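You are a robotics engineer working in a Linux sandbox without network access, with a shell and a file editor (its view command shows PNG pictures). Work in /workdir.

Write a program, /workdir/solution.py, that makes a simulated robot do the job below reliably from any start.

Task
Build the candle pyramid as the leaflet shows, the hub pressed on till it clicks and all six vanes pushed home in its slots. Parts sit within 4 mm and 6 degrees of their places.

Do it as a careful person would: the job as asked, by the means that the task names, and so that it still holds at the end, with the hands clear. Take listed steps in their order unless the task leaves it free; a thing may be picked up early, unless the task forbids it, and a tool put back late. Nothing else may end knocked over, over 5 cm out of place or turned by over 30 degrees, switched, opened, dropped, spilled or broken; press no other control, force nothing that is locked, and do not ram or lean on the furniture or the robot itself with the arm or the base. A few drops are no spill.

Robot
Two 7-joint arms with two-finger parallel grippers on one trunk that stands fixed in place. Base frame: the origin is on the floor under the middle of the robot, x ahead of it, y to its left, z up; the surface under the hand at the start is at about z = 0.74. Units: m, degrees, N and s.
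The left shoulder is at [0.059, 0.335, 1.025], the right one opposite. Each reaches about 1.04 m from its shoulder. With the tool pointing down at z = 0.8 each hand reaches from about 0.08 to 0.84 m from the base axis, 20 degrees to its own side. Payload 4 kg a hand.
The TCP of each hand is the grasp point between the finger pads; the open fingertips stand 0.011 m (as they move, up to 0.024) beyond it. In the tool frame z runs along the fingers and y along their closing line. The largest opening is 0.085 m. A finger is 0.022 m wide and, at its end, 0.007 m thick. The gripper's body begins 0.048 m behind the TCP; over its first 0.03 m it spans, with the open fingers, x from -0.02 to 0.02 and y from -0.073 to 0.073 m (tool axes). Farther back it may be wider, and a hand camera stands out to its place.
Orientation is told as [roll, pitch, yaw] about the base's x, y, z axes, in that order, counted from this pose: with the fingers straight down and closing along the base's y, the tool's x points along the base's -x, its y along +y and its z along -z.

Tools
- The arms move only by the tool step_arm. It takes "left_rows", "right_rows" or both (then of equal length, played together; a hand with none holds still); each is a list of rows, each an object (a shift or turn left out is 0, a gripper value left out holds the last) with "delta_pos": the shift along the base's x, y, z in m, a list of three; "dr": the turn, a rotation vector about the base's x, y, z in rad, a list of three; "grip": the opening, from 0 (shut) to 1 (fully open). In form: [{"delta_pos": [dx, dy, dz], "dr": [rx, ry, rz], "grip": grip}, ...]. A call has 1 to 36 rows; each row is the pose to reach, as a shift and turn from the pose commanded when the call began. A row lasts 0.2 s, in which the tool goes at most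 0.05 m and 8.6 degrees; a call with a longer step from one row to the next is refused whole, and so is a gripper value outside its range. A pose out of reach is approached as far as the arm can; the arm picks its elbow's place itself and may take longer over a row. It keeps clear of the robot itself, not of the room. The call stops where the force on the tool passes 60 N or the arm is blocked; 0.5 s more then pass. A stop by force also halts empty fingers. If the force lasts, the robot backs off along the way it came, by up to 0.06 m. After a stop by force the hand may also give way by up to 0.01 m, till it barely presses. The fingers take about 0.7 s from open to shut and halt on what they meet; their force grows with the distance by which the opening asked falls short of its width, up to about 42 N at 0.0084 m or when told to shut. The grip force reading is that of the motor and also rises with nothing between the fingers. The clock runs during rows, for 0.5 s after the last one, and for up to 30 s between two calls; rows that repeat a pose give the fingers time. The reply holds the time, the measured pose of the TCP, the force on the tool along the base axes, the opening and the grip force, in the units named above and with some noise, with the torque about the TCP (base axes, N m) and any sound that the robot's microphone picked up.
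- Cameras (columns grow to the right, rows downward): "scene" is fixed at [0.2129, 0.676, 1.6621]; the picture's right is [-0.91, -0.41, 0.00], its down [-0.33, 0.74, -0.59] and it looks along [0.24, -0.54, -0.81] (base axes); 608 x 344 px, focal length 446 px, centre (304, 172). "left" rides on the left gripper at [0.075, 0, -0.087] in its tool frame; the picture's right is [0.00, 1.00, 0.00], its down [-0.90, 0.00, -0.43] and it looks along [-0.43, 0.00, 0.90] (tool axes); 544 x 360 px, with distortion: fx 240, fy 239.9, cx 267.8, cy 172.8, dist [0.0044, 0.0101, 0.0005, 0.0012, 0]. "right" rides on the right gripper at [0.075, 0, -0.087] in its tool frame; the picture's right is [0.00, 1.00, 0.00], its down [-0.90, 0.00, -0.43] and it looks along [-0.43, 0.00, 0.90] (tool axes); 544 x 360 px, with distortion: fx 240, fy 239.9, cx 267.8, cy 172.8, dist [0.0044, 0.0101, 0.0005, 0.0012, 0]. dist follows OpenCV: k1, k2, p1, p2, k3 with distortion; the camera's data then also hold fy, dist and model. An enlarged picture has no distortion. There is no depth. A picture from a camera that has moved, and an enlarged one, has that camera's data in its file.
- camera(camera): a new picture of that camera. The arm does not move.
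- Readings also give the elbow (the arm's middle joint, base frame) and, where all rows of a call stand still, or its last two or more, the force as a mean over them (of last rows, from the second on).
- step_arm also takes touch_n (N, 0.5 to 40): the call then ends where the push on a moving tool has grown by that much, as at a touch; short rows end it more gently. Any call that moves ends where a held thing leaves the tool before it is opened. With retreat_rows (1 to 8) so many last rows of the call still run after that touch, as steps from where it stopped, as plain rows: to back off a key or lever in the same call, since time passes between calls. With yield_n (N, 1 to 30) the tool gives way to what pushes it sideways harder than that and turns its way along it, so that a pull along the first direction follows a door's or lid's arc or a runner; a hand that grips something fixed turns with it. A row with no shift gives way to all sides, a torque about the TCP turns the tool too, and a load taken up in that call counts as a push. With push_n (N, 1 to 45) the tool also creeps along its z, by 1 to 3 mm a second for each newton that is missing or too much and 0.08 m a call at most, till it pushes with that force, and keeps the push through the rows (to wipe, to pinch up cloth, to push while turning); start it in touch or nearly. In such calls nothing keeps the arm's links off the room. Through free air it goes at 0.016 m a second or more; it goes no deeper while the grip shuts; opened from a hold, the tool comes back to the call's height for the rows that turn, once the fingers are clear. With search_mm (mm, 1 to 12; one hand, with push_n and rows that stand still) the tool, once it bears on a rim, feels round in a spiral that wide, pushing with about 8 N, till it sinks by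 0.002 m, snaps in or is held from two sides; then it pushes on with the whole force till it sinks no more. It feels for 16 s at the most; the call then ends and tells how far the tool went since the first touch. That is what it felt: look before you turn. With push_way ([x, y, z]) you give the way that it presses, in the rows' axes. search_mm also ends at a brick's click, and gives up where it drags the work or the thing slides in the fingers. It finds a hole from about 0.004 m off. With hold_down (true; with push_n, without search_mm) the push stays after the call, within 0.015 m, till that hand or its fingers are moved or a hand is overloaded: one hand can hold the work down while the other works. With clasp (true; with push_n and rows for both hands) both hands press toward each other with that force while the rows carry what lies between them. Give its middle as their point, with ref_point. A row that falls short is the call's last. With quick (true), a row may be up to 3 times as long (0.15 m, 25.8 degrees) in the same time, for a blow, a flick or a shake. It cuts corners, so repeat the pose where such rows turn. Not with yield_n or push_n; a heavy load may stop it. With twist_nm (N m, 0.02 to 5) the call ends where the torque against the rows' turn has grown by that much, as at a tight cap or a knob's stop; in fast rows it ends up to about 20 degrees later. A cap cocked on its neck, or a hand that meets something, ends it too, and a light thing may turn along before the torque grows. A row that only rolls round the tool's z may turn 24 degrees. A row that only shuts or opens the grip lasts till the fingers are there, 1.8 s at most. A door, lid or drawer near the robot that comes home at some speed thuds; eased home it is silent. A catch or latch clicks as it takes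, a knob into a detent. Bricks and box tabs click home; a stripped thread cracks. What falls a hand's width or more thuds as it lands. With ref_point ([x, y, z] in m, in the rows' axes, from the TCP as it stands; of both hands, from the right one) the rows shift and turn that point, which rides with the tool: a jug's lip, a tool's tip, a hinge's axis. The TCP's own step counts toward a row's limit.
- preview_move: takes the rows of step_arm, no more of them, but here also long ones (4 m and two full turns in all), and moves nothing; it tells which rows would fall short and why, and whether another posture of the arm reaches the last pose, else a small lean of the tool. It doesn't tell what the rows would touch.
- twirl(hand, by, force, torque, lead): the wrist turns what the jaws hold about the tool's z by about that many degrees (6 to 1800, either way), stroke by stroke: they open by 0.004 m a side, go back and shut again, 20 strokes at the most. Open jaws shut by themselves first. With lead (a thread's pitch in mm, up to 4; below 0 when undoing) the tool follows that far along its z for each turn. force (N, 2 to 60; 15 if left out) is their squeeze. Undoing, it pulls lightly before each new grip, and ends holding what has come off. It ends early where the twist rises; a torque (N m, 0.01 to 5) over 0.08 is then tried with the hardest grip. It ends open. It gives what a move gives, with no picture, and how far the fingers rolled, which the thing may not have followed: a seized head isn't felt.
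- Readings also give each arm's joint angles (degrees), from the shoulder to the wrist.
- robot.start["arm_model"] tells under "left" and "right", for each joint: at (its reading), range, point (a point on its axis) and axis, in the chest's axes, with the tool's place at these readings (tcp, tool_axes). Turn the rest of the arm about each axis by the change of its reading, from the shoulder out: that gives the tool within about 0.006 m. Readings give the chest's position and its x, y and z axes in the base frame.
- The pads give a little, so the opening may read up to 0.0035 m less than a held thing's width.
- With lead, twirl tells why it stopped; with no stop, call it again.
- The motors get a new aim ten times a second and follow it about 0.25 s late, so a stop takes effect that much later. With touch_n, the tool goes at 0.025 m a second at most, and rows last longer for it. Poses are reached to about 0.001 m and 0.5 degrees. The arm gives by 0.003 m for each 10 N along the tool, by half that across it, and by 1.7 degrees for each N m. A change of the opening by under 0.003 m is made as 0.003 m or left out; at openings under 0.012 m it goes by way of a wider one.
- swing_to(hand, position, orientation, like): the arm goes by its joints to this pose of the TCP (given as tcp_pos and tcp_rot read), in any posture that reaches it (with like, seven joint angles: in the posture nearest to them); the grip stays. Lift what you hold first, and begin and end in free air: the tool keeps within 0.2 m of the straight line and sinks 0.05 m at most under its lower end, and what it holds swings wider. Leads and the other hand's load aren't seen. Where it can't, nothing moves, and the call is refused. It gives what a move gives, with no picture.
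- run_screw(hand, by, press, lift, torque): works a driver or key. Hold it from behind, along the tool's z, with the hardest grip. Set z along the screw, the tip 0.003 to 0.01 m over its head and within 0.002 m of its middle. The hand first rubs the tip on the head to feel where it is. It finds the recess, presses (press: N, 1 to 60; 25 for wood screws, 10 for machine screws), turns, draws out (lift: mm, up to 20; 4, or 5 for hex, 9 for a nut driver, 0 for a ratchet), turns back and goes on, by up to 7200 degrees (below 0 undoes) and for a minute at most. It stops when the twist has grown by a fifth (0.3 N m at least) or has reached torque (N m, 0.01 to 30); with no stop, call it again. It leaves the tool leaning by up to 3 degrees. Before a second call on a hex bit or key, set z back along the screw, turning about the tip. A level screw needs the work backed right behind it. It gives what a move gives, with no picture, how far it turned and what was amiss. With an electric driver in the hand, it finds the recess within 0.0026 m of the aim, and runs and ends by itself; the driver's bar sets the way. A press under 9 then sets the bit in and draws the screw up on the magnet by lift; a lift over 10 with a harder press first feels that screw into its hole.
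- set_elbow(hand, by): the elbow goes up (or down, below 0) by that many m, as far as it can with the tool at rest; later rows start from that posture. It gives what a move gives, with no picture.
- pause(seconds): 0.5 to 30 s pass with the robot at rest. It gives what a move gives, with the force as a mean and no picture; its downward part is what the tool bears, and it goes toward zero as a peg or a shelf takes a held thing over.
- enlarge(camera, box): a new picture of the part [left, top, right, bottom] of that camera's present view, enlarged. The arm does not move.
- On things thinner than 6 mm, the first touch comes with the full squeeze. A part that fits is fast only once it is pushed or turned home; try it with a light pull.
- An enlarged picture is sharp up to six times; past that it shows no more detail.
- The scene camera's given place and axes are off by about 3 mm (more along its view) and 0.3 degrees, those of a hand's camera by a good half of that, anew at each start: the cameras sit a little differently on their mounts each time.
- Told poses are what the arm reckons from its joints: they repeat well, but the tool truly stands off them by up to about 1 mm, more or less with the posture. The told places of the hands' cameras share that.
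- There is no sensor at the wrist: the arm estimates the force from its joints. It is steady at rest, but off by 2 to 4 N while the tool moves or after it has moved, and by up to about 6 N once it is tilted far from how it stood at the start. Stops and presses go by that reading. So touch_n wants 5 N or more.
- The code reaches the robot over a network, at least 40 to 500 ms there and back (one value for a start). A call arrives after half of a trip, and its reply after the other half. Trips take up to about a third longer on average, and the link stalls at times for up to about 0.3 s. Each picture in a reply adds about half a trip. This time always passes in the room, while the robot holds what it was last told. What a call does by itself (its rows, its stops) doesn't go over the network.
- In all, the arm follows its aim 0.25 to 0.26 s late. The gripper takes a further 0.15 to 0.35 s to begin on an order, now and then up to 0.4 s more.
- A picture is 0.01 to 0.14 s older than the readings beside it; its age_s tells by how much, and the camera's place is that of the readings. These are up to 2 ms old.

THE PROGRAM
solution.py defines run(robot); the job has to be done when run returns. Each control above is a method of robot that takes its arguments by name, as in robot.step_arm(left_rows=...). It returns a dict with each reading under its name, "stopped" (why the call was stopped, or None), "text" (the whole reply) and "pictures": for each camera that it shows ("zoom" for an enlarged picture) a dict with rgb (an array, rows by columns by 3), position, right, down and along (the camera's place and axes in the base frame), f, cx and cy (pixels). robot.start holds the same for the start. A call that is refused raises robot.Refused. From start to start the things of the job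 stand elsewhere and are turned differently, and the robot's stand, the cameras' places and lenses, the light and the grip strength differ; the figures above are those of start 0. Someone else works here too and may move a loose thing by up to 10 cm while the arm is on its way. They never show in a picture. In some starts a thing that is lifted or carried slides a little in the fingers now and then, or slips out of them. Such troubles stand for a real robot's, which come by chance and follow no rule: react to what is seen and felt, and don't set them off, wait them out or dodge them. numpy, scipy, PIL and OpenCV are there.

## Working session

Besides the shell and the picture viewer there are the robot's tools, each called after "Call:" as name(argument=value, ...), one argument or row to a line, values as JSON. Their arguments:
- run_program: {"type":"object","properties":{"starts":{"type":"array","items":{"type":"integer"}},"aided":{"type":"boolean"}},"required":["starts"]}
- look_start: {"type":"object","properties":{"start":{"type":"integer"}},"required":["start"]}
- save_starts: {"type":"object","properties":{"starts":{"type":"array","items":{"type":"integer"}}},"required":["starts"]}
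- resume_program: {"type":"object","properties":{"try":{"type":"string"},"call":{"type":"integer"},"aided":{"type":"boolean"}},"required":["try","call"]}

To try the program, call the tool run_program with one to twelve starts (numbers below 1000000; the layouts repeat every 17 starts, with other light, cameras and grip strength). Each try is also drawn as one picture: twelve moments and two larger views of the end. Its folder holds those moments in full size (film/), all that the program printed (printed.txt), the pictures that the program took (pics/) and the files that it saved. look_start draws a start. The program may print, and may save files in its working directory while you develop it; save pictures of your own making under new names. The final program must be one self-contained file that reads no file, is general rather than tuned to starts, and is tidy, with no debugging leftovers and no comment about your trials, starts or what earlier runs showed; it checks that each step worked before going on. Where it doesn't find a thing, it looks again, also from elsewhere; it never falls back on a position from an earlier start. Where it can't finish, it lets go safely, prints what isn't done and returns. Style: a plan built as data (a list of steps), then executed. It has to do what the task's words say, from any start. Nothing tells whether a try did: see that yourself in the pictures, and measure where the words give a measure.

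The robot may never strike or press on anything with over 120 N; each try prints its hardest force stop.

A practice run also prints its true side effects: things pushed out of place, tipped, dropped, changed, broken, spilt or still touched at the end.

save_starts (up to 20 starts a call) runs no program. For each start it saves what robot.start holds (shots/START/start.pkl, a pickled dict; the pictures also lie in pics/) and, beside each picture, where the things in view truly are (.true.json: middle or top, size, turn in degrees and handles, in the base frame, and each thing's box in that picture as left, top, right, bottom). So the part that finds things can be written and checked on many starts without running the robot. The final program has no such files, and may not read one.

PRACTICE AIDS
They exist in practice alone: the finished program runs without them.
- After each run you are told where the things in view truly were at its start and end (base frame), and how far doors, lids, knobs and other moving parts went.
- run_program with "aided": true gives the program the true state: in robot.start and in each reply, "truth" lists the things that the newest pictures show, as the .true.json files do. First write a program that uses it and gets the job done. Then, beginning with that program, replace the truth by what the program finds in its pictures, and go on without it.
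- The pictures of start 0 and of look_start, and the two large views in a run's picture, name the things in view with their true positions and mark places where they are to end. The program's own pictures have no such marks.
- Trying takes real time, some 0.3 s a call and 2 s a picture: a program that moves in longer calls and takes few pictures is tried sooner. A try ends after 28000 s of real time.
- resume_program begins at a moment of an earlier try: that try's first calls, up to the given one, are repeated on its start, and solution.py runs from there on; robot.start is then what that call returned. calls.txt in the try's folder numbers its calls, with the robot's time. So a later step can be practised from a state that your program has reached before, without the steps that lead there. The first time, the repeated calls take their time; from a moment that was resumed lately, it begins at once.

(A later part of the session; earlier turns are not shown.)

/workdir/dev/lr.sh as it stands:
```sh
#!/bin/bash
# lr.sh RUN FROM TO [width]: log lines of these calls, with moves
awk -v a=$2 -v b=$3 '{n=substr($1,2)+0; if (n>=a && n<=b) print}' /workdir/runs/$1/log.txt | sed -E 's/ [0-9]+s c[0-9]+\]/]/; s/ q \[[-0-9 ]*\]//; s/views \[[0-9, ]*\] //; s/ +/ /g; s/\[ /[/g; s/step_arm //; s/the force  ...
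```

Call:
run_program(
  starts=[41,42,43,44,45,46,47,48],
)

```text
start 41: the program ran to its end; ended at 1278 s after 792 calls; force stops 0; side effects: none; picture: runs/030_start41/film.png
truly, at the start (base frame, m): pyramid base middle [0.494, -0.046, 0.758], turned -90.0 degrees; pyramid turntable middle [0.58, 0.416, 0.838], turned -159.0 degrees; skep figure middle [0.387, 0.419, 0.762], turned -13.0 degrees; apple tree figure middle [0.292, 0.091, 0.773], turned 45.0 degrees; turned post middle [0.465, 0.339, 0.844], turned -88.0 degrees; beeswax candle middle [0.38, 0.336, 0.79], turned -88.0 degrees; turned post middle [0.467, 0.275, 0.844], turned -88.0 degrees; beeswax candle middle [0.382, 0.272, 0.79], turned -88.0 degrees; turned post middle [0.469, 0.211, 0.844], turned -88.0 degrees; beeswax candle middle [0.384, 0.208, 0.79], turned -88.0 degrees; turned post middle [0.471, 0.147, 0.844], turned -88.0 degrees; beeswax candle middle [0.386, 0.144, 0.79], turned -88.0 degrees; pyramid cross middle [0.553, -0.369, 0.77], turned -95.0 degrees; pyramid vane middle [0.465, -0.259, 0.771], turned -95.0 degrees; pyramid vane middle [0.454, -0.383, 0.771], turned -95.0 degrees; pyramid vane middle [0.418, -0.255, 0.771], turned -95.0 degrees
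truly, at the end (base frame, m): pyramid base middle [0.494, -0.045, 0.758], turned -90.0 degrees; pyramid turntable middle [0.494, -0.045, 0.862], turned 3.0 degrees; skep figure middle [0.464, -0.046, 0.805], turned 154.0 degrees; apple tree figure middle [0.523, -0.043, 0.815], turned 61.0 degrees; turned post middle [0.426, -0.045, 0.845], turned -90.0 degrees; beeswax candle middle [0.431, 0.018, 0.793], turned 30.0 degrees; turned post middle [0.494, 0.023, 0.845], turned -60.0 degrees; beeswax candle middle [0.431, -0.108, 0.793], turned 120.0 degrees; turned post middle [0.494, -0.113, 0.845], turned -75.0 degrees; beeswax candle middle [0.557, 0.018, 0.793], turned -14.0 degrees; turned post middle [0.562, -0.044, 0.845], turned -135.0 degrees; beeswax candle middle [0.557, -0.107, 0.793], turned -74.0 degrees; pyramid cross middle [0.494, -0.045, 0.925], turned -90.0 degrees; pyramid vane middle [0.426, -0.045, 0.961], turned -180.0 degrees; pyramid vane middle [0.46, -0.104, 0.96], turned -120.0 degrees; pyramid vane middle [0.56, -0.044, 0.961], turned 0.0 degrees

start 42: the program ran to its end; ended at 1696 s after 1050 calls; force stops 0; side effects: none; picture: runs/030_start42/film.png
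truly, at the start (base frame, m): pyramid base middle [0.497, 0.001, 0.758], turned -88.0 degrees; pyramid turntable middle [0.659, 0.404, 0.844], turned 149.0 degrees; skep figure middle [0.696, 0.275, 0.753], turned 91.0 degrees; apple tree figure middle [0.6, 0.142, 0.752], turned 144.0 degrees; turned post middle [0.472, 0.387, 0.844], turned -80.0 degrees; beeswax candle middle [0.388, 0.373, 0.79], turned -80.0 degrees; turned post middle [0.483, 0.324, 0.844], turned -80.0 degrees; beeswax candle middle [0.399, 0.31, 0.79], turned -80.0 degrees; turned post middle [0.494, 0.261, 0.844], turned -80.0 degrees; beeswax candle middle [0.41, 0.247, 0.79], turned -80.0 degrees; turned post middle [0.504, 0.198, 0.844], turned -80.0 degrees; beeswax candle middle [0.42, 0.183, 0.79], turned -80.0 degrees; pyramid cross middle [0.581, -0.33, 0.77], turned -73.0 degrees; pyramid vane middle [0.458, -0.261, 0.771], turned -73.0 degrees; pyramid vane middle [0.494, -0.38, 0.771], turned -73.0 degrees; pyramid vane middle [0.413, -0.274, 0.771], turned -73.0 degrees
truly, at the end (base frame, m): pyramid base middle [0.524, 0.018, 0.758], turned -91.0 degrees; pyramid turntable middle [0.524, 0.018, 0.862], turned 0.0 degrees; skep figure middle [0.554, 0.018, 0.805], turned -57.0 degrees; apple tree figure middle [0.494, 0.018, 0.815], turned -177.0 degrees; turned post middle [0.456, 0.019, 0.845], turned 176.0 degrees; beeswax candle middle [0.462, 0.082, 0.793], turned 28.0 degrees; turned post middle [0.525, 0.086, 0.845], turned -77.0 degrees; beeswax candle middle [0.46, -0.045, 0.793], turned 120.0 degrees; turned post middle [0.523, -0.05, 0.845], turned -76.0 degrees; beeswax candle middle [0.588, 0.08, 0.793], turned -16.0 degrees; turned post middle [0.592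, 0.017, 0.845], turned -35.0 degrees; beeswax candle middle [0.586, -0.046, 0.793], turned -48.0 degrees; pyramid cross middle [0.524, 0.018, 0.925], turned -1.0 degrees; pyramid vane middle [0.457, 0.019, 0.961], turned 179.0 degrees; pyramid vane middle [0.489, -0.039, 0.961], turned -121.0 degrees; pyramid vane middle [0.491, 0.076, 0.961], turned 119.0 degrees

start 43: the program ran to its end; ended at 1905 s after 1037 calls; force stops 0; side effects: none; picture: runs/030_start43/film.png
truly, at the start (base frame, m): pyramid base middle [0.493, 0.056, 0.758], turned -89.0 degrees; pyramid turntable middle [0.666, 0.446, 0.844], turned -128.0 degrees; skep figure middle [0.399, 0.529, 0.753], turned 174.0 degrees; apple tree figure middle [0.313, 0.034, 0.773], turned 179.0 degrees; turned post middle [0.472, 0.46, 0.844], turned -91.0 degrees; beeswax candle middle [0.387, 0.461, 0.79], turned -91.0 degrees; turned post middle [0.471, 0.396, 0.844], turned -91.0 degrees; beeswax candle middle [0.386, 0.397, 0.79], turned -91.0 degrees; turned post middle [0.47, 0.332, 0.844], turned -91.0 degrees; beeswax candle middle [0.385, 0.333, 0.79], turned -91.0 degrees; turned post middle [0.47, 0.268, 0.844], turned -91.0 degrees; beeswax candle middle [0.385, 0.269, 0.79], turned -91.0 degrees; pyramid cross middle [0.539, -0.278, 0.77], turned -95.0 degrees; pyramid vane middle [0.451, -0.167, 0.771], turned -95.0 degrees; pyramid vane middle [0.44, -0.292, 0.771], turned -95.0 degrees; pyramid vane middle [0.405, -0.163, 0.771], turned -95.0 degrees
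truly, at the end (base frame, m): pyramid base middle [0.524, 0.071, 0.758], turned -88.0 degrees; pyramid turntable middle [0.524, 0.071, 0.862], turned -155.0 degrees; skep figure middle [0.551, 0.083, 0.805], turned -123.0 degrees; apple tree figure middle [0.496, 0.058, 0.816], turned 74.0 degrees; turned post middle [0.592, 0.073, 0.845], turned -122.0 degrees; beeswax candle middle [0.584, 0.136, 0.793], turned -42.0 degrees; turned post middle [0.527, 0.002, 0.845], turned -103.0 degrees; beeswax candle middle [0.464, 0.005, 0.793], turned 108.0 degrees; turned post middle [0.456, 0.068, 0.845], turned -44.0 degrees; beeswax candle middle [0.458, 0.131, 0.793], turned 18.0 degrees; turned post middle [0.521, 0.138, 0.845], turned -91.0 degrees; beeswax candle middle [0.59, 0.011, 0.793], turned -87.0 degrees; pyramid cross middle [0.524, 0.071, 0.926], turned -88.0 degrees; pyramid vane middle [0.463, 0.043, 0.961], turned -156.0 degrees; pyramid vane middle [0.468, 0.107, 0.964], turned 148.0 degrees; pyramid vane middle [0.585, 0.098, 0.961], turned 24.0 degrees
Given up: the vane is not where it seemed to be.
Not done: 1 x vane

start 44: the program ran to its end; ended at 1452 s after 878 calls; force stops 0; side effects: none; picture: runs/030_start44/film.png
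truly, at the start (base frame, m): pyramid base middle [0.427, -0.039, 0.758], turned -90.0 degrees; pyramid turntable middle [0.604, 0.412, 0.838], turned 118.0 degrees; skep figure middle [0.591, 0.093, 0.753], turned -163.0 degrees; apple tree figure middle [0.532, 0.229, 0.767], turned 13.0 degrees; turned post middle [0.432, 0.385, 0.844], turned -110.0 degrees; beeswax candle middle [0.352, 0.414, 0.79], turned -110.0 degrees; turned post middle [0.41, 0.325, 0.844], turned -110.0 degrees; beeswax candle middle [0.33, 0.353, 0.79], turned -110.0 degrees; turned post middle [0.388, 0.264, 0.844], turned -110.0 degrees; beeswax candle middle [0.308, 0.293, 0.79], turned -110.0 degrees; turned post middle [0.367, 0.204, 0.844], turned -110.0 degrees; beeswax candle middle [0.287, 0.233, 0.79], turned -110.0 degrees; pyramid cross middle [0.544, -0.398, 0.77], turned -94.0 degrees; pyramid vane middle [0.453, -0.29, 0.771], turned -94.0 degrees; pyramid vane middle [0.445, -0.415, 0.771], turned -94.0 degrees; pyramid vane middle [0.406, -0.287, 0.771], turned -94.0 degrees
truly, at the end (base frame, m): pyramid base middle [0.427, -0.038, 0.758], turned -90.0 degrees; pyramid turntable middle [0.427, -0.038, 0.862], turned 2.0 degrees; skep figure middle [0.397, -0.038, 0.805], turned -179.0 degrees; apple tree figure middle [0.457, -0.038, 0.815], turned -140.0 degrees; turned post middle [0.495, -0.038, 0.845], turned -165.0 degrees; beeswax candle middle [0.49, 0.025, 0.793], turned -62.0 degrees; turned post middle [0.427, -0.106, 0.845], turned -151.0 degrees; beeswax candle middle [0.364, -0.101, 0.793], turned 105.0 degrees; turned post middle [0.427, 0.031, 0.845], turned -150.0 degrees; beeswax candle middle [0.364, 0.025, 0.793], turned 120.0 degrees;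 turned post middle [0.359, -0.038, 0.845], turned -75.0 degrees; beeswax candle middle [0.49, -0.101, 0.793], turned -75.0 degrees; pyramid cross middle [0.427, -0.037, 0.926], turned -90.0 degrees; pyramid vane middle [0.493, -0.038, 0.961], turned -1.0 degrees; pyramid vane middle [0.36, -0.038, 0.961], turned 179.0 degrees; pyramid vane middle [0.46, -0.096, 0.961], turned -61.0 degrees

start 45: the program ran to its end; ended at 1756 s after 971 calls; force stops 0; side effects: none; picture: runs/030_start45/film.png
truly, at the start (base frame, m): pyramid base middle [0.538, -0.016, 0.758], turned -97.0 degrees; pyramid turntable middle [0.656, 0.431, 0.859], turned -108.0 degrees; skep figure middle [0.303, 0.394, 0.753], turned -119.0 degrees; apple tree figure middle [0.576, 0.105, 0.752], turned -92.0 degrees; turned post middle [0.493, 0.42, 0.844], turned -98.0 degrees; beeswax candle middle [0.409, 0.433, 0.79], turned -98.0 degrees; turned post middle [0.484, 0.357, 0.844], turned -98.0 degrees; beeswax candle middle [0.4, 0.369, 0.79], turned -98.0 degrees; turned post middle [0.475, 0.294, 0.844], turned -98.0 degrees; beeswax candle middle [0.39, 0.306, 0.79], turned -98.0 degrees; turned post middle [0.465, 0.23, 0.844], turned -98.0 degrees; beeswax candle middle [0.381, 0.243, 0.79], turned -98.0 degrees; pyramid cross middle [0.5, -0.336, 0.77], turned -91.0 degrees; pyramid vane middle [0.404, -0.232, 0.771], turned -91.0 degrees; pyramid vane middle [0.401, -0.357, 0.771], turned -91.0 degrees; pyramid vane middle [0.357, -0.23, 0.771], turned -91.0 degrees
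truly, at the end (base frame, m): pyramid base middle [0.585, 0.007, 0.758], turned -98.0 degrees; pyramid turntable middle [0.585, 0.007, 0.862], turned 83.0 degrees; skep figure middle [0.589, 0.037, 0.805], turned -135.0 degrees; apple tree figure middle [0.586, -0.026, 0.816], turned -178.0 degrees; turned post middle [0.652, -0.002, 0.845], turned -132.0 degrees; beeswax candle middle [0.655, 0.061, 0.793], turned -52.0 degrees; turned post middle [0.594, 0.074, 0.845], turned -132.0 degrees; beeswax candle middle [0.53, 0.077, 0.793], turned 7.0 degrees; turned post middle [0.517, 0.016, 0.845], turned -58.0 degrees; beeswax candle middle [0.514, -0.047, 0.793], turned 112.0 degrees; turned post middle [0.576, -0.06, 0.845], turned -99.0 degrees; beeswax candle middle [0.639, -0.064, 0.793], turned -112.0 degrees; pyramid cross middle [0.585, 0.006, 0.925], turned -98.0 degrees; pyramid vane middle [0.638, -0.034, 0.961], turned -38.0 degrees; pyramid vane middle [0.647, 0.032, 0.961], turned 22.0 degrees; pyramid vane middle [0.532, 0.048, 0.961], turned 142.0 degrees
Not done: a vane's last millimetres, a vane's last millimetres

start 46: the program ran to its end; ended at 1783 s after 1040 calls; force stops 1, the hardest at 75 N; side effects: none; picture: runs/030_start46/film.png
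truly, at the start (base frame, m): pyramid base middle [0.52, 0.037, 0.758], turned -97.0 degrees; pyramid turntable middle [0.612, 0.336, 0.859], turned 18.0 degrees; skep figure middle [0.322, 0.498, 0.762], turned -177.0 degrees; apple tree figure middle [0.437, 0.471, 0.773], turned -127.0 degrees; turned post middle [0.46, 0.419, 0.844], turned -86.0 degrees; beeswax candle middle [0.375, 0.413, 0.79], turned -86.0 degrees; turned post middle [0.465, 0.355, 0.844], turned -86.0 degrees; beeswax candle middle [0.38, 0.349, 0.79], turned -86.0 degrees; turned post middle [0.47, 0.292, 0.844], turned -86.0 degrees; beeswax candle middle [0.385, 0.285, 0.79], turned -86.0 degrees; turned post middle [0.475, 0.228, 0.844], turned -86.0 degrees; beeswax candle middle [0.39, 0.221, 0.79], turned -86.0 degrees; pyramid cross middle [0.515, -0.34, 0.77], turned -110.0 degrees; pyramid vane middle [0.458, -0.211, 0.771], turned -110.0 degrees; pyramid vane middle [0.415, -0.328, 0.771], turned -110.0 degrees; pyramid vane middle [0.413, -0.195, 0.771], turned -110.0 degrees
truly, at the end (base frame, m): pyramid base middle [0.548, 0.032, 0.758], turned -97.0 degrees; pyramid turntable middle [0.548, 0.032, 0.862], turned 174.0 degrees; skep figure middle [0.518, 0.007, 0.795], turned -4.0 degrees; apple tree figure middle [0.601, 0.003, 0.779], turned -108.0 degrees; turned post middle [0.54, -0.036, 0.845], turned -131.0 degrees; beeswax candle middle [0.494, 0.102, 0.793], turned 8.0 degrees; turned post middle [0.481, 0.041, 0.845], turned -42.0 degrees; beeswax candle middle [0.478, -0.023, 0.793], turned 113.0 degrees; turned post middle [0.557, 0.099, 0.845], turned -110.0 degrees; beeswax candle middle [0.602, -0.039, 0.793], turned -98.0 degrees; turned post middle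 [0.616, 0.023, 0.845], turned -18.0 degrees; beeswax candle middle [0.619, 0.086, 0.793], turned -24.0 degrees; pyramid cross middle [0.549, 0.032, 0.926], turned -98.0 degrees; pyramid vane middle [0.574, -0.029, 0.961], turned -68.0 degrees; pyramid vane middle [0.614, 0.023, 0.961], turned -8.0 degrees; pyramid vane middle [0.508, -0.021, 0.961], turned -128.0 degrees
Given up: no grasp of the skep is free.
Not done: 1 x skep, a vane's last millimetres

start 47: the program ran to its end; ended at 1448 s after 868 calls; force stops 0; side effects: advent vane4 is still touched; picture: runs/030_start47/film.png
truly, at the start (base frame, m): pyramid base middle [0.417, -0.049, 0.758], turned 8.0 degrees; pyramid turntable middle [0.505, 0.381, 0.844], turned 126.0 degrees; skep figure middle [0.45, 0.228, 0.777], turned -35.0 degrees; apple tree figure middle [0.364, 0.4, 0.773], turned 89.0 degrees; turned post middle [0.405, 0.336, 0.844], turned -90.0 degrees; beeswax candle middle [0.32, 0.336, 0.79], turned -90.0 degrees; turned post middle [0.405, 0.272, 0.844], turned -90.0 degrees; beeswax candle middle [0.32, 0.272, 0.79], turned -90.0 degrees; turned post middle [0.405, 0.208, 0.844], turned -90.0 degrees; beeswax candle middle [0.32, 0.208, 0.79], turned -90.0 degrees; turned post middle [0.405, 0.144, 0.844], turned -90.0 degrees; beeswax candle middle [0.32, 0.144, 0.79], turned -90.0 degrees; pyramid cross middle [0.462, -0.437, 0.77], turned -112.0 degrees; pyramid vane middle [0.41, -0.306, 0.771], turned -112.0 degrees; pyramid vane middle [0.363, -0.422, 0.771], turned -112.0 degrees; pyramid vane middle [0.366, -0.289, 0.771], turned -112.0 degrees
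truly, at the end (base frame, m): pyramid base middle [0.417, -0.049, 0.758], turned 8.0 degrees; pyramid turntable middle [0.417, -0.049, 0.862], turned -58.0 degrees; skep figure middle [0.401, -0.023, 0.805], turned 157.0 degrees; apple tree figure middle [0.432, -0.075, 0.815], turned -54.0 degrees; turned post middle [0.35, -0.058, 0.845], turned -112.0 degrees; beeswax candle middle [0.345, 0.005, 0.793], turned 144.0 degrees; turned post middle [0.408, 0.019, 0.845], turned -52.0 degrees; beeswax candle middle [0.364, -0.12, 0.793], turned 143.0 degrees; turned post middle [0.427, -0.116, 0.845], turned -52.0 degrees; beeswax candle middle [0.47, 0.023, 0.793], turned -22.0 degrees; turned post middle [0.484, -0.039, 0.845], turned -52.0 degrees; beeswax candle middle [0.488, -0.102, 0.793], turned -37.0 degrees; pyramid cross middle [0.417, -0.049, 0.925], turned -82.0 degrees; pyramid vane middle [0.448, 0.01, 0.961], turned 62.0 degrees; pyramid vane middle [0.382, 0.008, 0.961], turned 122.0 degrees; pyramid vane middle [0.385, -0.107, 0.961], turned -118.0 degrees
Given up: no vane is to be seen.
Not done: 1 x vane

start 48: the program ran to its end; ended at 1844 s after 1020 calls; force stops 0; side effects: none; picture: runs/030_start48/film.png
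truly, at the start (base frame, m): pyramid base middle [0.52, -0.03, 0.758], turned 4.0 degrees; pyramid turntable middle [0.592, 0.404, 0.844], turned 26.0 degrees; skep figure middle [0.515, 0.275, 0.778], turned -92.0 degrees; apple tree figure middle [0.248, 0.232, 0.773], turned -14.0 degrees; turned post middle [0.415, 0.405, 0.844], turned -92.0 degrees; beeswax candle middle [0.33, 0.408, 0.79], turned -92.0 degrees; turned post middle [0.412, 0.341, 0.844], turned -92.0 degrees; beeswax candle middle [0.327, 0.344, 0.79], turned -92.0 degrees; turned post middle [0.41, 0.277, 0.844], turned -92.0 degrees; beeswax candle middle [0.325, 0.28, 0.79], turned -92.0 degrees; turned post middle [0.407, 0.213, 0.844], turned -92.0 degrees; beeswax candle middle [0.322, 0.216, 0.79], turned -92.0 degrees; pyramid cross middle [0.488, -0.358, 0.77], turned -87.0 degrees; pyramid vane middle [0.384, -0.262, 0.771], turned -87.0 degrees; pyramid vane middle [0.391, -0.387, 0.771], turned -87.0 degrees; pyramid vane middle [0.337, -0.265, 0.771], turned -87.0 degrees
truly, at the end (base frame, m): pyramid base middle [0.57, 0.003, 0.758], turned 5.0 degrees; pyramid turntable middle [0.57, 0.003, 0.862], turned 66.0 degrees; skep figure middle [0.582, 0.03, 0.805], turned -5.0 degrees; apple tree figure middle [0.557, -0.025, 0.815], turned -82.0 degrees; turned post middle [0.575, -0.065, 0.845], turned -145.0 degrees; beeswax candle middle [0.626, 0.07, 0.793], turned -40.0 degrees; turned post middle [0.502, -0.003, 0.845], turned -54.0 degrees; beeswax candle middle [0.501, 0.059, 0.793], turned 20.0 degrees; turned post middle [0.563, 0.07, 0.845], turned -92.0 degrees; beeswax candle middle [0.512, -0.066, 0.793], turned 125.0 degrees; turned post middle [0.637,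 0.008, 0.845], turned -74.0 degrees; beeswax candle middle [0.637, -0.054, 0.793], turned -85.0 degrees; pyramid cross middle [0.569, 0.002, 0.926], turned -85.0 degrees; pyramid vane middle [0.598, 0.063, 0.961], turned 64.0 degrees; pyramid vane middle [0.607, -0.052, 0.961], turned -56.0 degrees; pyramid vane middle [0.502, -0.002, 0.961], turned -176.0 degrees
Not done: a vane's last millimetres, a vane's last millimetres
```

```bash
cd /workdir; python3 dev/sm.py 030 2>&1 | cut -c1-200 | head -90
```

```text
030_start41 [792 1278s c102] vanes 1.4/33 0.3/33 -0.5/32 -0.7/33 -0.7/34 -1.2/35 | turn 0.3,-0.7,0° tree 0.3,0.3,0° skep 0.7,-0.1,0° post 0.6,-1.1,0° cros 0.7,-1.8,0° cand 0.8,0.5,0° hub 0.7,0.2,0°
030_start42 [1050 1696s c139] vanes -0.2/31 -0.1/31 -0.5/39 0.1/32 -1.2/34 -0.3/32 | turn 0.4,-0.2,0° tree 0.8,0.3,0° skep 0.7,-0.9,1° post 1.3,-2.6,1° cros 0.7,-1.4,0° cand 0.7,0.7,1° hub 0.3,1.0,0°
   [117 246s] skep: the skep has to be grasped anew | in hand_over < carry_out < work < run < run < <module> < _run_c
   [158 323s] post: the post is not seen in the fingers | in find_in_hand < sight < <lambda> < bring < build_in < carry_o
   [165 342s] post: the post is not seen in the fingers | in find_in_hand < sight < <lambda> < bring < build_in < carry_o
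   [172 362s] post: the post is not seen in the fingers | in find_in_hand < sight < <lambda> < bring < build_in < carry_o
   [262 521s] post: the post does not sit in its seat | in build_in < carry_out < work < run < run < <module> < _run_co
   [284 567s] touch post [-0.1  -0.29 10.21]
   [290 579s] post: the post is not seen in the fingers | in find_in_hand < sight < <lambda> < bring < build_in < carry_o
   [301 604s] touch post [0.58 0.3  9.95]
   [312 622s] touch post [-0.57  0.04  9.05]
   [457 903s] hub: the hub is not in the fingers | in check_hold < grasp < _logged_grasp < fetch < carry_out < wor
   [907 1472s] vane: the hub is not where it was | in gauge_hub < gauge_rotor < take_knob < slot_in < carry_out < 
   [927 1516s] vane: the hub is not where it was | in gauge_hub < gauge_rotor < take_knob < slot_in < carry_out < 
   [1044 1680s] vane: the right hand did not get through: None | in play < look_from < peer < look_over < work < run < run < <mo
030_start43 [1037 1905s c102] vanes -0.1/24 -1.6/33 -1.0/40 -0.4/33 -1.1/34 -1.1/31 | turn 0.2,-0.4,0° tree 0.1,0.4,1° skep 0.5,-0.0,0° post 0.6,0.6,0° cros 0.3,-1.9,0° cand 0.7,0.7,1° hub 0.4,-0.8,0°
   [854 1489s] vane: the right hand did not get through: None | in play < look_from < peer < look_over < work < run < run < <mo
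   [860 1501s] vane: a vane has left its seat | in look_over < work < run < run < <module> < _run_code < _run_m
   [883 1548s] vane: the vane is not where it seemed to be | in inspect < fetch < carry_out < work < run < run < <module> < 
   [909 1612s] vane: the vane is not where it seemed to be | in inspect < fetch < carry_out < work < run < run < <module> < 
   [932 1664s] vane: the vane is not where it seemed to be | in inspect < fetch < carry_out < work < run < run < <module> < 
   [962 1738s] vane: the vane is not where it seemed to be | in inspect < fetch < carry_out < work < run < run < <module> < 
   [987 1794s] vane: the vane is not where it seemed to be | in inspect < fetch < carry_out < work < run < run < <module> < 
   [1014 1850s] vane: the vane is not where it seemed to be | in inspect < fetch < carry_out < work < run < run < <module> < 
   [1035 1897s] vane: the vane is not where it seemed to be | in inspect < fetch < carry_out < work < run < run < <module> < 
030_start44 [878 1452s c88] vanes -1.1/34 0.6/21 -0.2/20 -0.1/32 -0.7/34 1.1/30 | turn 1.0,-0.5,0° tree 0.3,0.2,1° skep 0.4,0.2,0° post 0.7,-0.8,0° cros 0.4,-1.9,0° cand 0.4,-0.3,0° hub 0.5,-0.8,0°
   [51 112s] turntable: the left hand did not get through: stopped in row 5 (left hand): the held thing left the tool; the commanded pose is now t
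   [82 172s] turntable: the turntable is not in the fingers | in check_hold < fetch < carry_out < work < run < run < <module>
030_start45 [971 1756s c118] vanes -0.3/34 2.5/31 -0.3/38 -0.3/37 2.1/31 0.6/41 | turn 0.8,-0.2,0° tree 0.5,0.5,1° skep 0.2,0.3,0° post 0.4,-0.6,0° cros 0.6,-2.0,0° cand 0.7,0.5,1° hub 0.3,-0.1,0°
   [121 293s] skep: the skep has to be grasped anew | in hand_over < carry_out < work < run < run < <module> < _run_c
   [153 383s] skep: the skep has to be grasped anew | in hand_over < carry_out < work < run < run < <module> < _run_c
   [563 1110s] vane: the hub is not where it was | in gauge_hub < sight_hub < standing_out < push_home < slot_in <
   [634 1233s] vane: heard: thud
   [634 1233s] vane: heard: thud
   [828 1497s] vane: the hub is not where it was | in gauge_hub < sight_hub < standing_out < push_home < slot_in <
   [966 1745s] vane: the right hand did not get through: None | in play < look_from < peer < look_over < work < run < run < <mo
030_start46 [1040 1783s c185] vanes -0.1/34 -1.2/35 -0.9/42 -1.3/28 -1.5/31 3.6/40 | turn 0.7,-0.8,0° tree 0.2,0.8,0° skep 0.5,0.7,0° post 0.6,-1.0,0° cros 0.8,-1.7,0° cand 0.7,0.4,1° hub 0.6,0.2,0°
   [891 1406s] vane: the hub is not where it was | in gauge_hub < sight_hub < standing_out < push_home < slot_in <
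   [939 1508s] vane: the right hand did not get through: None | in play < look_from < peer < look_over < work < run < run < <mo
   [946 1526s] vane: a skep has left its seat | in look_over < work < run < run < <module> < _run_code < _run_m
   [981 1605s] skep: no grasp of the skep is free | in fetch < carry_out < work < run < run < <module> < _run_code 
   [991 1633s] skep: no grasp of the skep is free | in fetch < carry_out < work < run < run < <module> < _run_code 
   [1003 1672s] skep: no grasp of the skep is free | in fetch < carry_out < work < run < run < <module> < _run_code 
   [1015 1704s] skep: no grasp of the skep is free | in fetch < carry_out < work < run < run < <module> < _run_code 
   [1027 1742s] skep: no grasp of the skep is free | in fetch < carry_out < work < run < run < <module> < _run_code 
   [1038 1772s] skep: no grasp of the skep is free | in fetch < carry_out < work < run < run < <module> < _run_code 
030_start47 [868 1448s c124] vanes 0.2/35 0.2/37 0.2/34 0.4/21 -0.8/38 | turn 1.4,-0.6,0° tree 0.2,0.4,1° skep 0.2,0.6,0° post 0.4,-1.0,0° cros 0.7,-1.6,0° cand 0.3,0.5,1° hub 0.2,-0.1,0°
   [751 1242s] vane: there is no free way for the vane | in go_to_seat < bring < slot_in < carry_out < work < run < run 
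   [771 1270s] vane: there is no free way for the vane | in go_to_seat < bring < slot_in < carry_out < work < run < run 
   [792 1305s] vane: there is no free way for the vane | in go_to_seat < bring < slot_in < carry_out < work < run < run 
   [812 1354s] vane: heard: thud
   [812 1354s] vane: the left hand did not get through: stopped in row 21 (left hand): the held thing left the tool; the commanded pose is now 
   [813 1355s] vane: heard: thud
   [817 1360s] vane: the left hand did not get through: None | in play < park < recover < _logged_recover < work < run < run <
   [838 1401s] vane: no vane is to be seen | in locate < spot < take_stock < carry_out < work < run < run < 
   [852 1422s] vane: no vane is to be seen | in locate < spot < take_stock < carry_out < work < run < run < 
   [868 1448s] vane: no vane is to be seen | in locate < spot < take_stock < carry_out < work < run < run < 
030_start48 [1020 1844s c146] vanes -0.6/38 2.4/28 -0.8/35 -0.6/37 3.0/36 -0.4/33 | turn 0.7,-0.1,0° tree 0.2,0.8,1° skep 0.6,0.6,0° post 0.6,0.7,0° cros 0.5,-1.6,0° cand 0.6,1.9,1° hub 0.2,0.1,0°
   [116 250s] skep: the skep is not seen in the fingers | in find_in_hand < sight < <lambda> < bring < build_in < carry_o
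   [123 269s] skep: heard: thud
   [123 269s] skep: the left hand did not get through: stopped in row 10 (left hand): the held thing left the tool; the commanded pose is now 
   [154 339s] skep: no grasp of the skep is free | in fetch < carry_out < work < run < run < <module> < _run_code 
   [166 371s] skep: no grasp of the skep is free | in fetch < carry_out < work < run < run < <module> < _run_code 
   [177 401s] skep: no grasp of the skep is free | in fetch < carry_out < work < run < run < <module> < _run_code 
   [202 466s] skep: the skep has to be grasped anew | in hand_over < carry_out < work < run < run < <module> < _run_c
   [217 510s] skep: the right hand did not get through: None | in play < look_from < peer < look_round < inspect < fetch < car
   [258 598s] touch post [ 0.52 -0.21 12.07]
   [617 1213s] vane: the hub is not where it was | in gauge_hub < sight_hub < standing_out < push_home < slot_in <
   [883 1600s] vane: the hub is not where it was | in gauge_hub < sight_hub < standing_out < push_home < slot_in <
   [1015 1833s] vane: the right hand did not get through: None | in play < look_from < peer < look_over < work < run < run < <mo
```

```bash
cd /workdir && cat dev/vt.py | head -30; python3 dev/vt.py 030_start48 | cut -c1-330 | head -40
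```

```text
import re,sys
for r in sys.argv[1:]:
  out=[]
  for l in open(f'/workdir/runs/{r}/log.txt'):
    b=l.split('] ',1)[-1]
    n=[float(x) for x in re.findall(r'-?\d+\.?\d*',b)]
    if b.startswith('vane rel'): out.append('('+' '.join('%.1f'%x for x in n[:3])+')')
    elif b.startswith('press'): out.append('%.0f:%.0f'%(n[0],n[1]))
    elif b.startswith(('TROUBLE','TRY','seat y','=====')): out.append('\n'+b[:50].strip())
  print(' '.join(out)[:6000])

===== STEP turntable 
===== STEP tree 
===== STEP skep 
TROUBLE the skep is not seen in the fingers | in f 
===== STEP skep 
TROUBLE the left hand did not get through: stopped 
===== STEP skep 
TROUBLE no grasp of the skep is free | in fetch < 
===== STEP skep 
TROUBLE no grasp of the skep is free | in fetch < 
===== STEP skep 
TROUBLE no grasp of the skep is free | in fetch < 
===== STEP skep 
TROUBLE the skep has to be grasped anew | in hand_ 
===== STEP skep 
TROUBLE the right hand did not get through: None | 
===== STEP post 
===== STEP post 
===== STEP post 
===== STEP post 
===== STEP cross 
===== STEP candle 
===== STEP candle 
===== STEP candle 
===== STEP candle 
===== STEP hub 
===== STEP vane 
TRY 0.3 [20.75  0.05  0.21] 11:0 9:0 6:2 6:5 5:7 -3:4 (6.9 -0.0 0.4) 11:0 10:2 10:6 10:10 8:14 5:15 -3:12 (-0.2 0.1 -0.2) 22:0 22:1 20:1 16:2 15:4 15:7 15:12 14:16 14:23 14:28 14:30 13:32 13:39 (-0.6 -0.1 0.2) 
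===== STEP vane 
TRY 0.44727280946021936 [20.36  0.21  0.49] 11:0 8:0 6:2 6:5 5:9 -4:8 (5.5 -0.0 0.3) 10:0 10:3 9:7 9:12 9:17 3:18 -0:19 (2.4 0.2 0.2) 24:0 22:0 18:2 18:3 18:7 18:14 17:17 17:24 16:28 -19:-1 
TROUBLE the hub is not where it was | in gauge_hub 
===== STEP vane 
TRY 0.4830955052512851 [20.    0.25  0.68] 10:0 8:-0 6:3 5:6 5:11 (14.1 -0.3 0.5) 5:0 5:3 5:6 -3:3 (6.9 -0.3 0.1) 11:0 9:3 8:6 8:10 7:13 6:15 -4:11 (-0.5 -0.0 0.1) 22:0 22:-0 19:1 17:1 16:4 16:8 16:13 16:18 15:24 14:27 14:31 14:36 (-0.8 -0.1 0.5) 
===== STEP vane 
TRY 0.38128719763815244 [20.4   0.61  0.34] 11:0 8:0 6:3 6:7 4:10 (13.3 -0.4 0.3) 4:0 4:2 4:7 -0:8 (8.8 -0.0 0.4) 13:0 12:3 13:6 9:11 8:14 8:18 4:20 2:19 0:18 (3.5 -0.1 0.2) 26:0 21:-0 18:1 18:3 15:5 14:10 14:16 14:19 14:26 13:25 9:28 9:32 9:37 (-0.6 -0.2 0.0) 
===== STEP vane 
TRY 0.4895482950192846 [20.65 -0.39  1.07] 11:0 8:0 7:2 5:4 2:6 -1:7 (8.9 0.0 0.3) 13:0 13:2 12:5 8:4 8:8 7:14 5:16 1:17 (2.6 0.2 0.0) 25:0 22:1 19:1 15:1 13:2 9:1 6:1 3:1 1:-0 (3.0 -0.1 1.1) 25:0 22:-0 19:-0 18:2 18:7 18:16 18:18 18:24 17:29 16:32 16:36 14:35 -35:1 
TROUBLE the hub is not where it was | in gauge_hub 
===== STEP vane 
```

View /workdir/runs/030_start48/film.png

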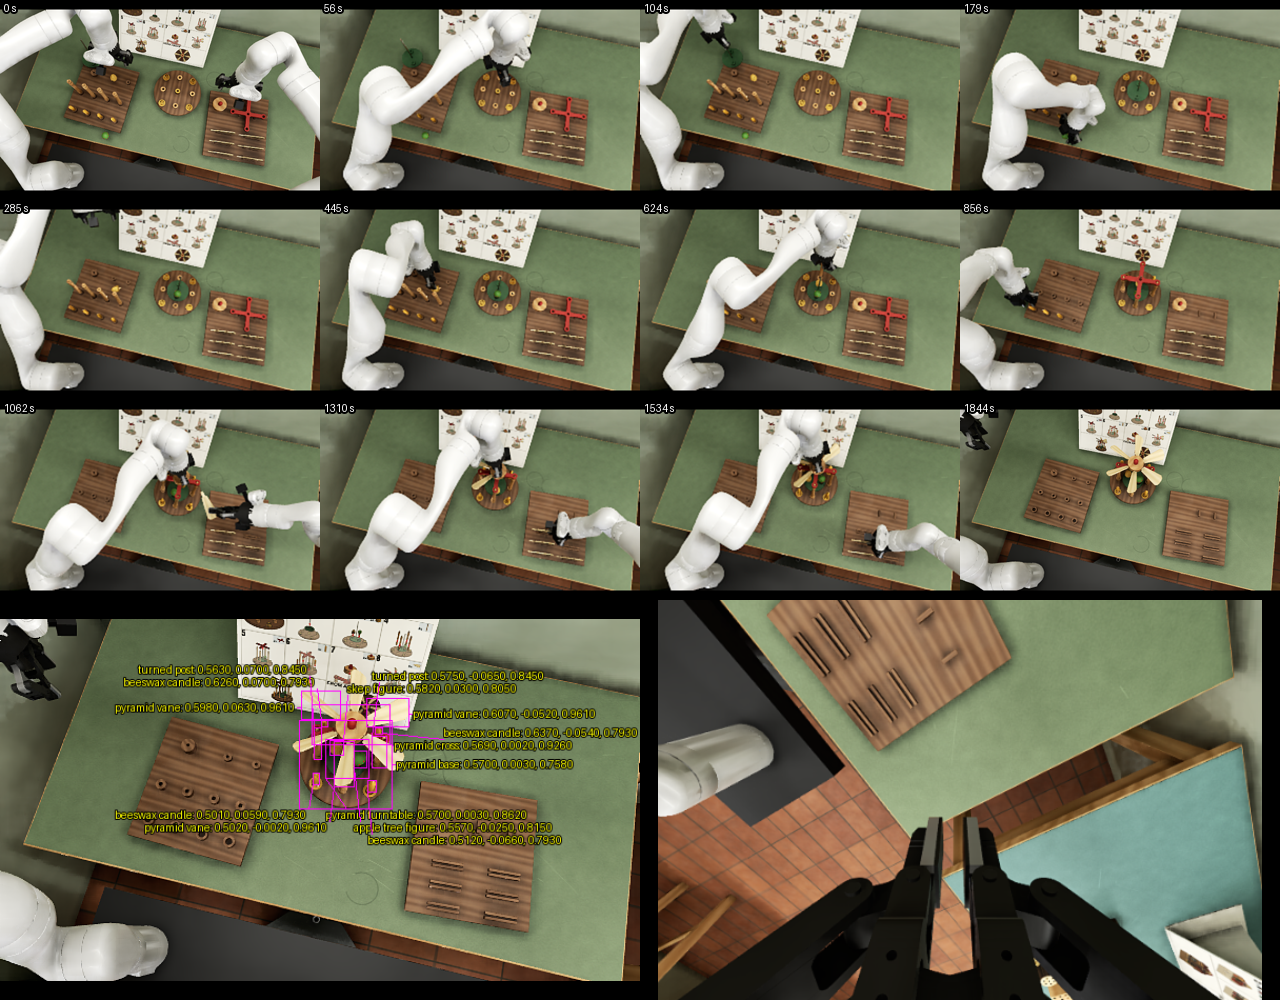

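```bash
cd /workdir && dev/lr.sh 030_start48 596 617 165 | grep -v "^\[60[0-4]\]"
```

```text
[596] . left 2 [0.5285 -0.0201 1.0014] [0.9 -12.1 -56.2] F [12.9 9.4 0.2] w 0.0178 
[596] . right 2 [0.4517 -0.0895 0.9719] [-47.9 19.0 -166.1] F [-15.0 -11.2 2.7] w 0.0032 
[596] press 8.7 mm 17.2 N side 3.4 hub [1.7 2.4 -0.1]
[597] . left 2 [0.5271 -0.0226 1.0016] [0.6 -12.4 -55.6] F [13.8 12.0 0.3] w 0.0178 
[597] . right 2 [0.4543 -0.0884 0.972] [-47.9 19.0 -166.1] F [-16.5 -11.1 -1.0] w 0.0028 
[597] press 3.3 mm 18.4 N side 1.7 hub [0.3 -0.1 0.1]
[598] . left 2 [0.5262 -0.0233 1.0016] [0.4 -12.4 -56.2] F [15.1 11.5 1.5] w 0.0178 
[598] . right 2 [0.4567 -0.0876 0.9724] [-47.9 19.3 -166.3] F [-16.2 -11.8 -1.5] w 0.0032 
[598] press -0.2 mm 18.6 N side 2.6 hub [-0.6 -0.8 0.1]
[599] . left 5 [0.527 -0.0229 1.0017] [0.3 -12.4 -56.5] F [1.2 3.5 3.4] w 0.0178 
[599] . right 5 [0.4578 -0.087 0.9724] [-47.8 19.2 -166.4] F [-0.2 -0.9 2.7] w 0.0028 
[599] eased [1.7 -1.1 2.5] [1.2 3.5 3.4] [0.2 -0.4 0.2]
[605] . right 7 [0.4138 -0.1142 0.9712] [-45.9 9.8 -155.7] F [0.1 -0.8 -0.7] w 0.0 
[605] press 24.4 mm 0.0 N side 0.0 hub [0. -0.3 0.2]
[606] . left 2 [0.5268 -0.0228 1.0017] [0.3 -12.4 -56.5] F [1.7 3.1 3.5] w 0.0178 
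[606] . right 2 [0.4157 -0.1123 0.9711] [-45.9 9.8 -155.7] F [-0.9 -0.3 0.9] w 0.0 
[606] press 21.8 mm 0.5 N side 1.9 hub [0. -0.3 0.2]
[607] . left 2 [0.5268 -0.0228 1.0017] [0.3 -12.4 -56.5] F [2.0 3.1 3.5] w 0.0178 
[607] . right 2 [0.419 -0.1105 0.9713] [-45.9 9.8 -155.7] F [-1.0 -1.8 -0.4] w 0.0 
[607] press 18.0 mm 1.5 N side 0.4 hub [0. -0.3 0.2]
[608] . left 2 [0.5276 -0.0222 1.0016] [0.4 -12.4 -56.3] F [3.3 3.6 3.6] w 0.0178 
[608] . right 2 [0.42 -0.1099 0.9721] [-45.9 9.7 -155.6] F [-3.1 -2.1 0.8] w 0.0 
[608] press 17.9 mm 3.4 N side 1.7 hub [0.8 0.3 0.1]
[609] . left 2 [0.5284 -0.021 1.0015] [0.5 -12.4 -56.3] F [5.3 5.1 3.3] w 0.0178 
[609] . right 2 [0.4211 -0.1091 0.9707] [-45.9 9.5 -155.4] F [-5.3 -4.7 2.0] w 0.0 
[609] press 17.9 mm 6.6 N side 2.8 hub [1.6 1.5 0. ]
[610] . left 2 [0.5284 -0.0201 1.0014] [1.0 -12.5 -56.6] F [8.8 7.8 3.2] w 0.0178 
[610] . right 2 [0.4211 -0.1078 0.971] [-45.9 9.4 -155.3] F [-10.2 -9.8 1.9] w 0.0 
[610] press 17.6 mm 13.5 N side 3.3 hub [1.6 2.4 -0.1]
[611] . left 2 [0.5287 -0.02 1.0014] [0.8 -12.2 -56.3] F [13.2 10.1 0.6] w 0.0178 
[611] . right 2 [0.4211 -0.1069 0.971] [-46.1 9.6 -155.4] F [-14.5 -10.4 3.4] w 0.0 
[611] press 17.4 mm 17.4 N side 4.3 hub [1.9 2.5 -0.1]
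[612] . left 2 [0.5288 -0.021 1.0016] [0.6 -12.0 -56.4] F [16.4 13.0 -0.2] w 0.0178 
[612] . right 2 [0.421 -0.1068 0.9708] [-46.0 9.6 -155.4] F [-20.0 -13.2 4.0] w 0.0 
[612] press 17.0 mm 23.5 N side 5.1 hub [2. 1.5 0.1]
[613] . left 2 [0.5287 -0.0208 1.0015] [0.7 -12.6 -56.0] F [20.4 14.8 -0.3] w 0.0178 
[613] . right 2 [0.4216 -0.1068 0.9712] [-46.0 9.2 -155.5] F [-24.2 -15.3 3.0] w 0.0 
[613] press 16.5 mm 28.2 N side 4.3 hub [1.9 1.7 0. ]
[614] . left 2 [0.5142 -0.0328 1.0038] [-0.8 -12.5 -57.4] F [3.4 3.5 6.6] w 0.0189 
[614] . right 2 [0.4386 -0.1017 0.9721] [-45.6 11.8 -157.3] F [1.2 -0.1 -1.0] w 0.0 
[614] press -19.2 mm -1.3 N side 0.3 hub [-12.6 -10.3 2.3]
[614] eased [1.1 0.7 -0.3] [3.4 3.5 6.6] [-12.6 -10.3 2.3]
[615] . right 3 [0.4219 -0.1132 0.9712] [-45.8 11.7 -157.3] F [1.2 -0.3 -0.1] w 0.0 
[617] fit hub q 0.11 n 278 moved [0.3 0.62 -0.25] [-0.16 0.39 1.01] -> [528.82 -24.86 949.59] tilt 0.2@99 yaw -25.4
[617] fit hub q 0.10 n 262 moved [0.1 2.02 -0.28] [-0.33 -0.06 -0.97] -> [534.81 -23.54 949.57] tilt 0.6@141 yaw -27.4
[617] fit hub q 0.09 n 271 moved [0.45 0.5 0.34] [0.08 0.08 -1.04] -> [532.1 -19.69 950.18] tilt 0.3@-176 yaw -27.5
[617] fit hub q 0.09 n 310 moved [1.09 -1.43 0.37] [0.2 -0.02 -0.96] -> [526.79 -21.57 950.22] tilt 0.5@-161 yaw -27.4
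[617] fit hub q 0.10 n 301 moved [-4.39 -1.18 -0.19] [0.26 -0.37 -1.37] -> [518.45 -26.49 949.65] tilt 0.8@-166 yaw -27.8
[617] fit hub q 0.08 n 283 moved [-2.95 -2.87 -0.1 ] [0.24 -0.36 0.2 ] -> [522.89 -33.38 949.74] tilt 0.8@-166 yaw -26.2
[617] fit hub q 0.10 n 236 moved [1.72 -0.5 0.16] [0.17 0.13 -0.81] -> [533.35 -31.04 950. ] tilt 0.3@-158 yaw -27.3
[617] TROUBLE the hub is not where it was | in gauge_hub < sight_hub < standing_out < push_home < slot_in <
```

```bash
cd /workdir && dev/lr.sh 030_start48 618 660 130 | grep -v "search\| \. " | head -12; dev/lr.sh 030_start48 618 620 150 | grep " \. "; cd dev && cat pv.py | head -20; python3 pv.py 030_start48:603 030_start48:604 030_start48:616 030_start48:617 030_start48:882 030_start48:883
```

```text
[619] RECOVER True
[625] ===== STEP vane
[641] score base 2.32
[641] fit base q 0.16 n 1766 moved [3.23 3.13 0.02] [-0. 0. 0.09] -> [529.76 -24.08 741.52] tilt 0.1@93 yaw 3.9
[641] fit base q 0.37 n 1735 moved [-1.43 3.31 0.08] [0. -0. 0.89] -> [543.73 -12.51 740.08] tilt 0.0@-90 yaw 94.7
[641] fit base q 0.37 n 1736 moved [-0.75 1.76 0.06] [-0. 0. 1.36] -> [543.73 -12.05 740.06] tilt 0.0@73 yaw -85.5
[641] fit base q 0.36 n 1734 moved [-2.51 -0.35 0.05] [-0. -0. 2.27] -> [543.87 -11.8 740.05] tilt 0.0@114 yaw 94.2
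[641] fit base q 0.37 n 1742 moved [-1.65 -2.35 0.07] [0. 0. -0.09] -> [543.69 -11.35 740.07] tilt 0.0@-80 yaw -174.9
[641] fit base q 0.38 n 1744 moved [1.28 -1.23 0.07] [0. 0. 0.12] -> [543.44 -11.65 740.07] tilt 0.0@-88 yaw -174.8
[641] GRASP right vane [382.09 -209.95 762.57] tilt 90.0@-177 yaw -86.6 lean 18 vs axis 90 cost 1.2 room 18
[644] fit vane q 0.89 n 129 moved [-1.49 0.48 -0.22] [-0.46 -0.06 0.06] -> [380.55 -209.55 761.92] tilt 90.0@-177 yaw -86.5
[652] gauge_rotor[3] hub q 0.55 n 369 moved [-0.14 0.04 0.24] [-0.22 0.19 8.76] -> [543.03 -13.77 949.17] tilt 0.4@100 yaw -16.3
[618] . left 1 0.34 [0.5165 -0.0302 1.0023] [-0.3 -12.3 -57.2] F [2.4 3.3 0.9] w 0.0297 
[619] . left 6 [0.5035 -0.0229 1.0692] [-1.4 -12.5 -57.5] F [-0.1 2.4 1.2] w 0.029 
[620] . left 1 0.4588235294117647 [0.5035 -0.023 1.069] [-1.4 -12.4 -57.5] F [0.0 2.3 1.3] w 0.0392 
"""pv.py RUN:CALL ... : the two views of the best vane fit at these calls"""
from ov import *
ims=[]
for a in sys.argv[1:]:
    r,c=a.split(':'); run='/workdir/runs/'+r; c=int(c)
    F=[f for f in fits(run) if f['call']==c]; f=max([f for f in F if f['kind']=='vane'] or F,key=lambda f:f['q'])
    for v in views_of(run,f)[:2]:
        im=draw(v,[(SHAPES[f['kind']],f['pose'])],others_of(f)); cv2.putText(im,f"{r[-2:]}:{v.n} {f['kind']} {f['q']:.2f}",(4,16),0,0.55,(255,255,255),2); ims.append(cv2.resize(im,None,fx=.75,fy=.75,interpolation=cv2.INTER_AREA))
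save(ims,'/workdir/pics/m.png',4)Traceback (most recent call last):
  File "/workdir/dev/pv.py", line 6, in <module>
    F=[f for f in fits(run) if f['call']==c]; f=max([f for f in F if f['kind']=='vane'] or F,key=lambda f:f['q'])
                                                ~~~^^^^^^^^^^^^^^^^^^^^^^^^^^^^^^^^^^^^^^^^^^^^^^^^^^^^^^^^^^^^^^
ValueError: max() iterable argument is empty
```

View /workdir/pics/m.png

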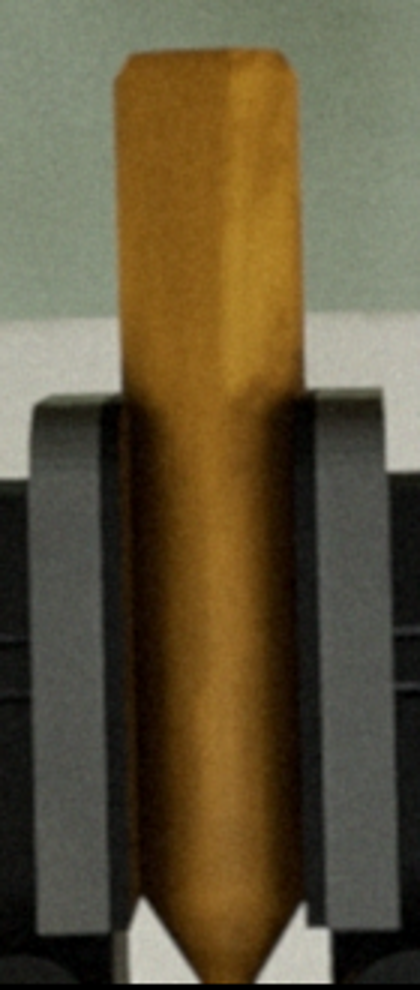

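```bash
cd /workdir/dev && python3 pv.py 030_start48:603 030_start48:617 030_start48:883 030_start45:563 030_start45:828 030_start46:891
```

```text
(no output)
```

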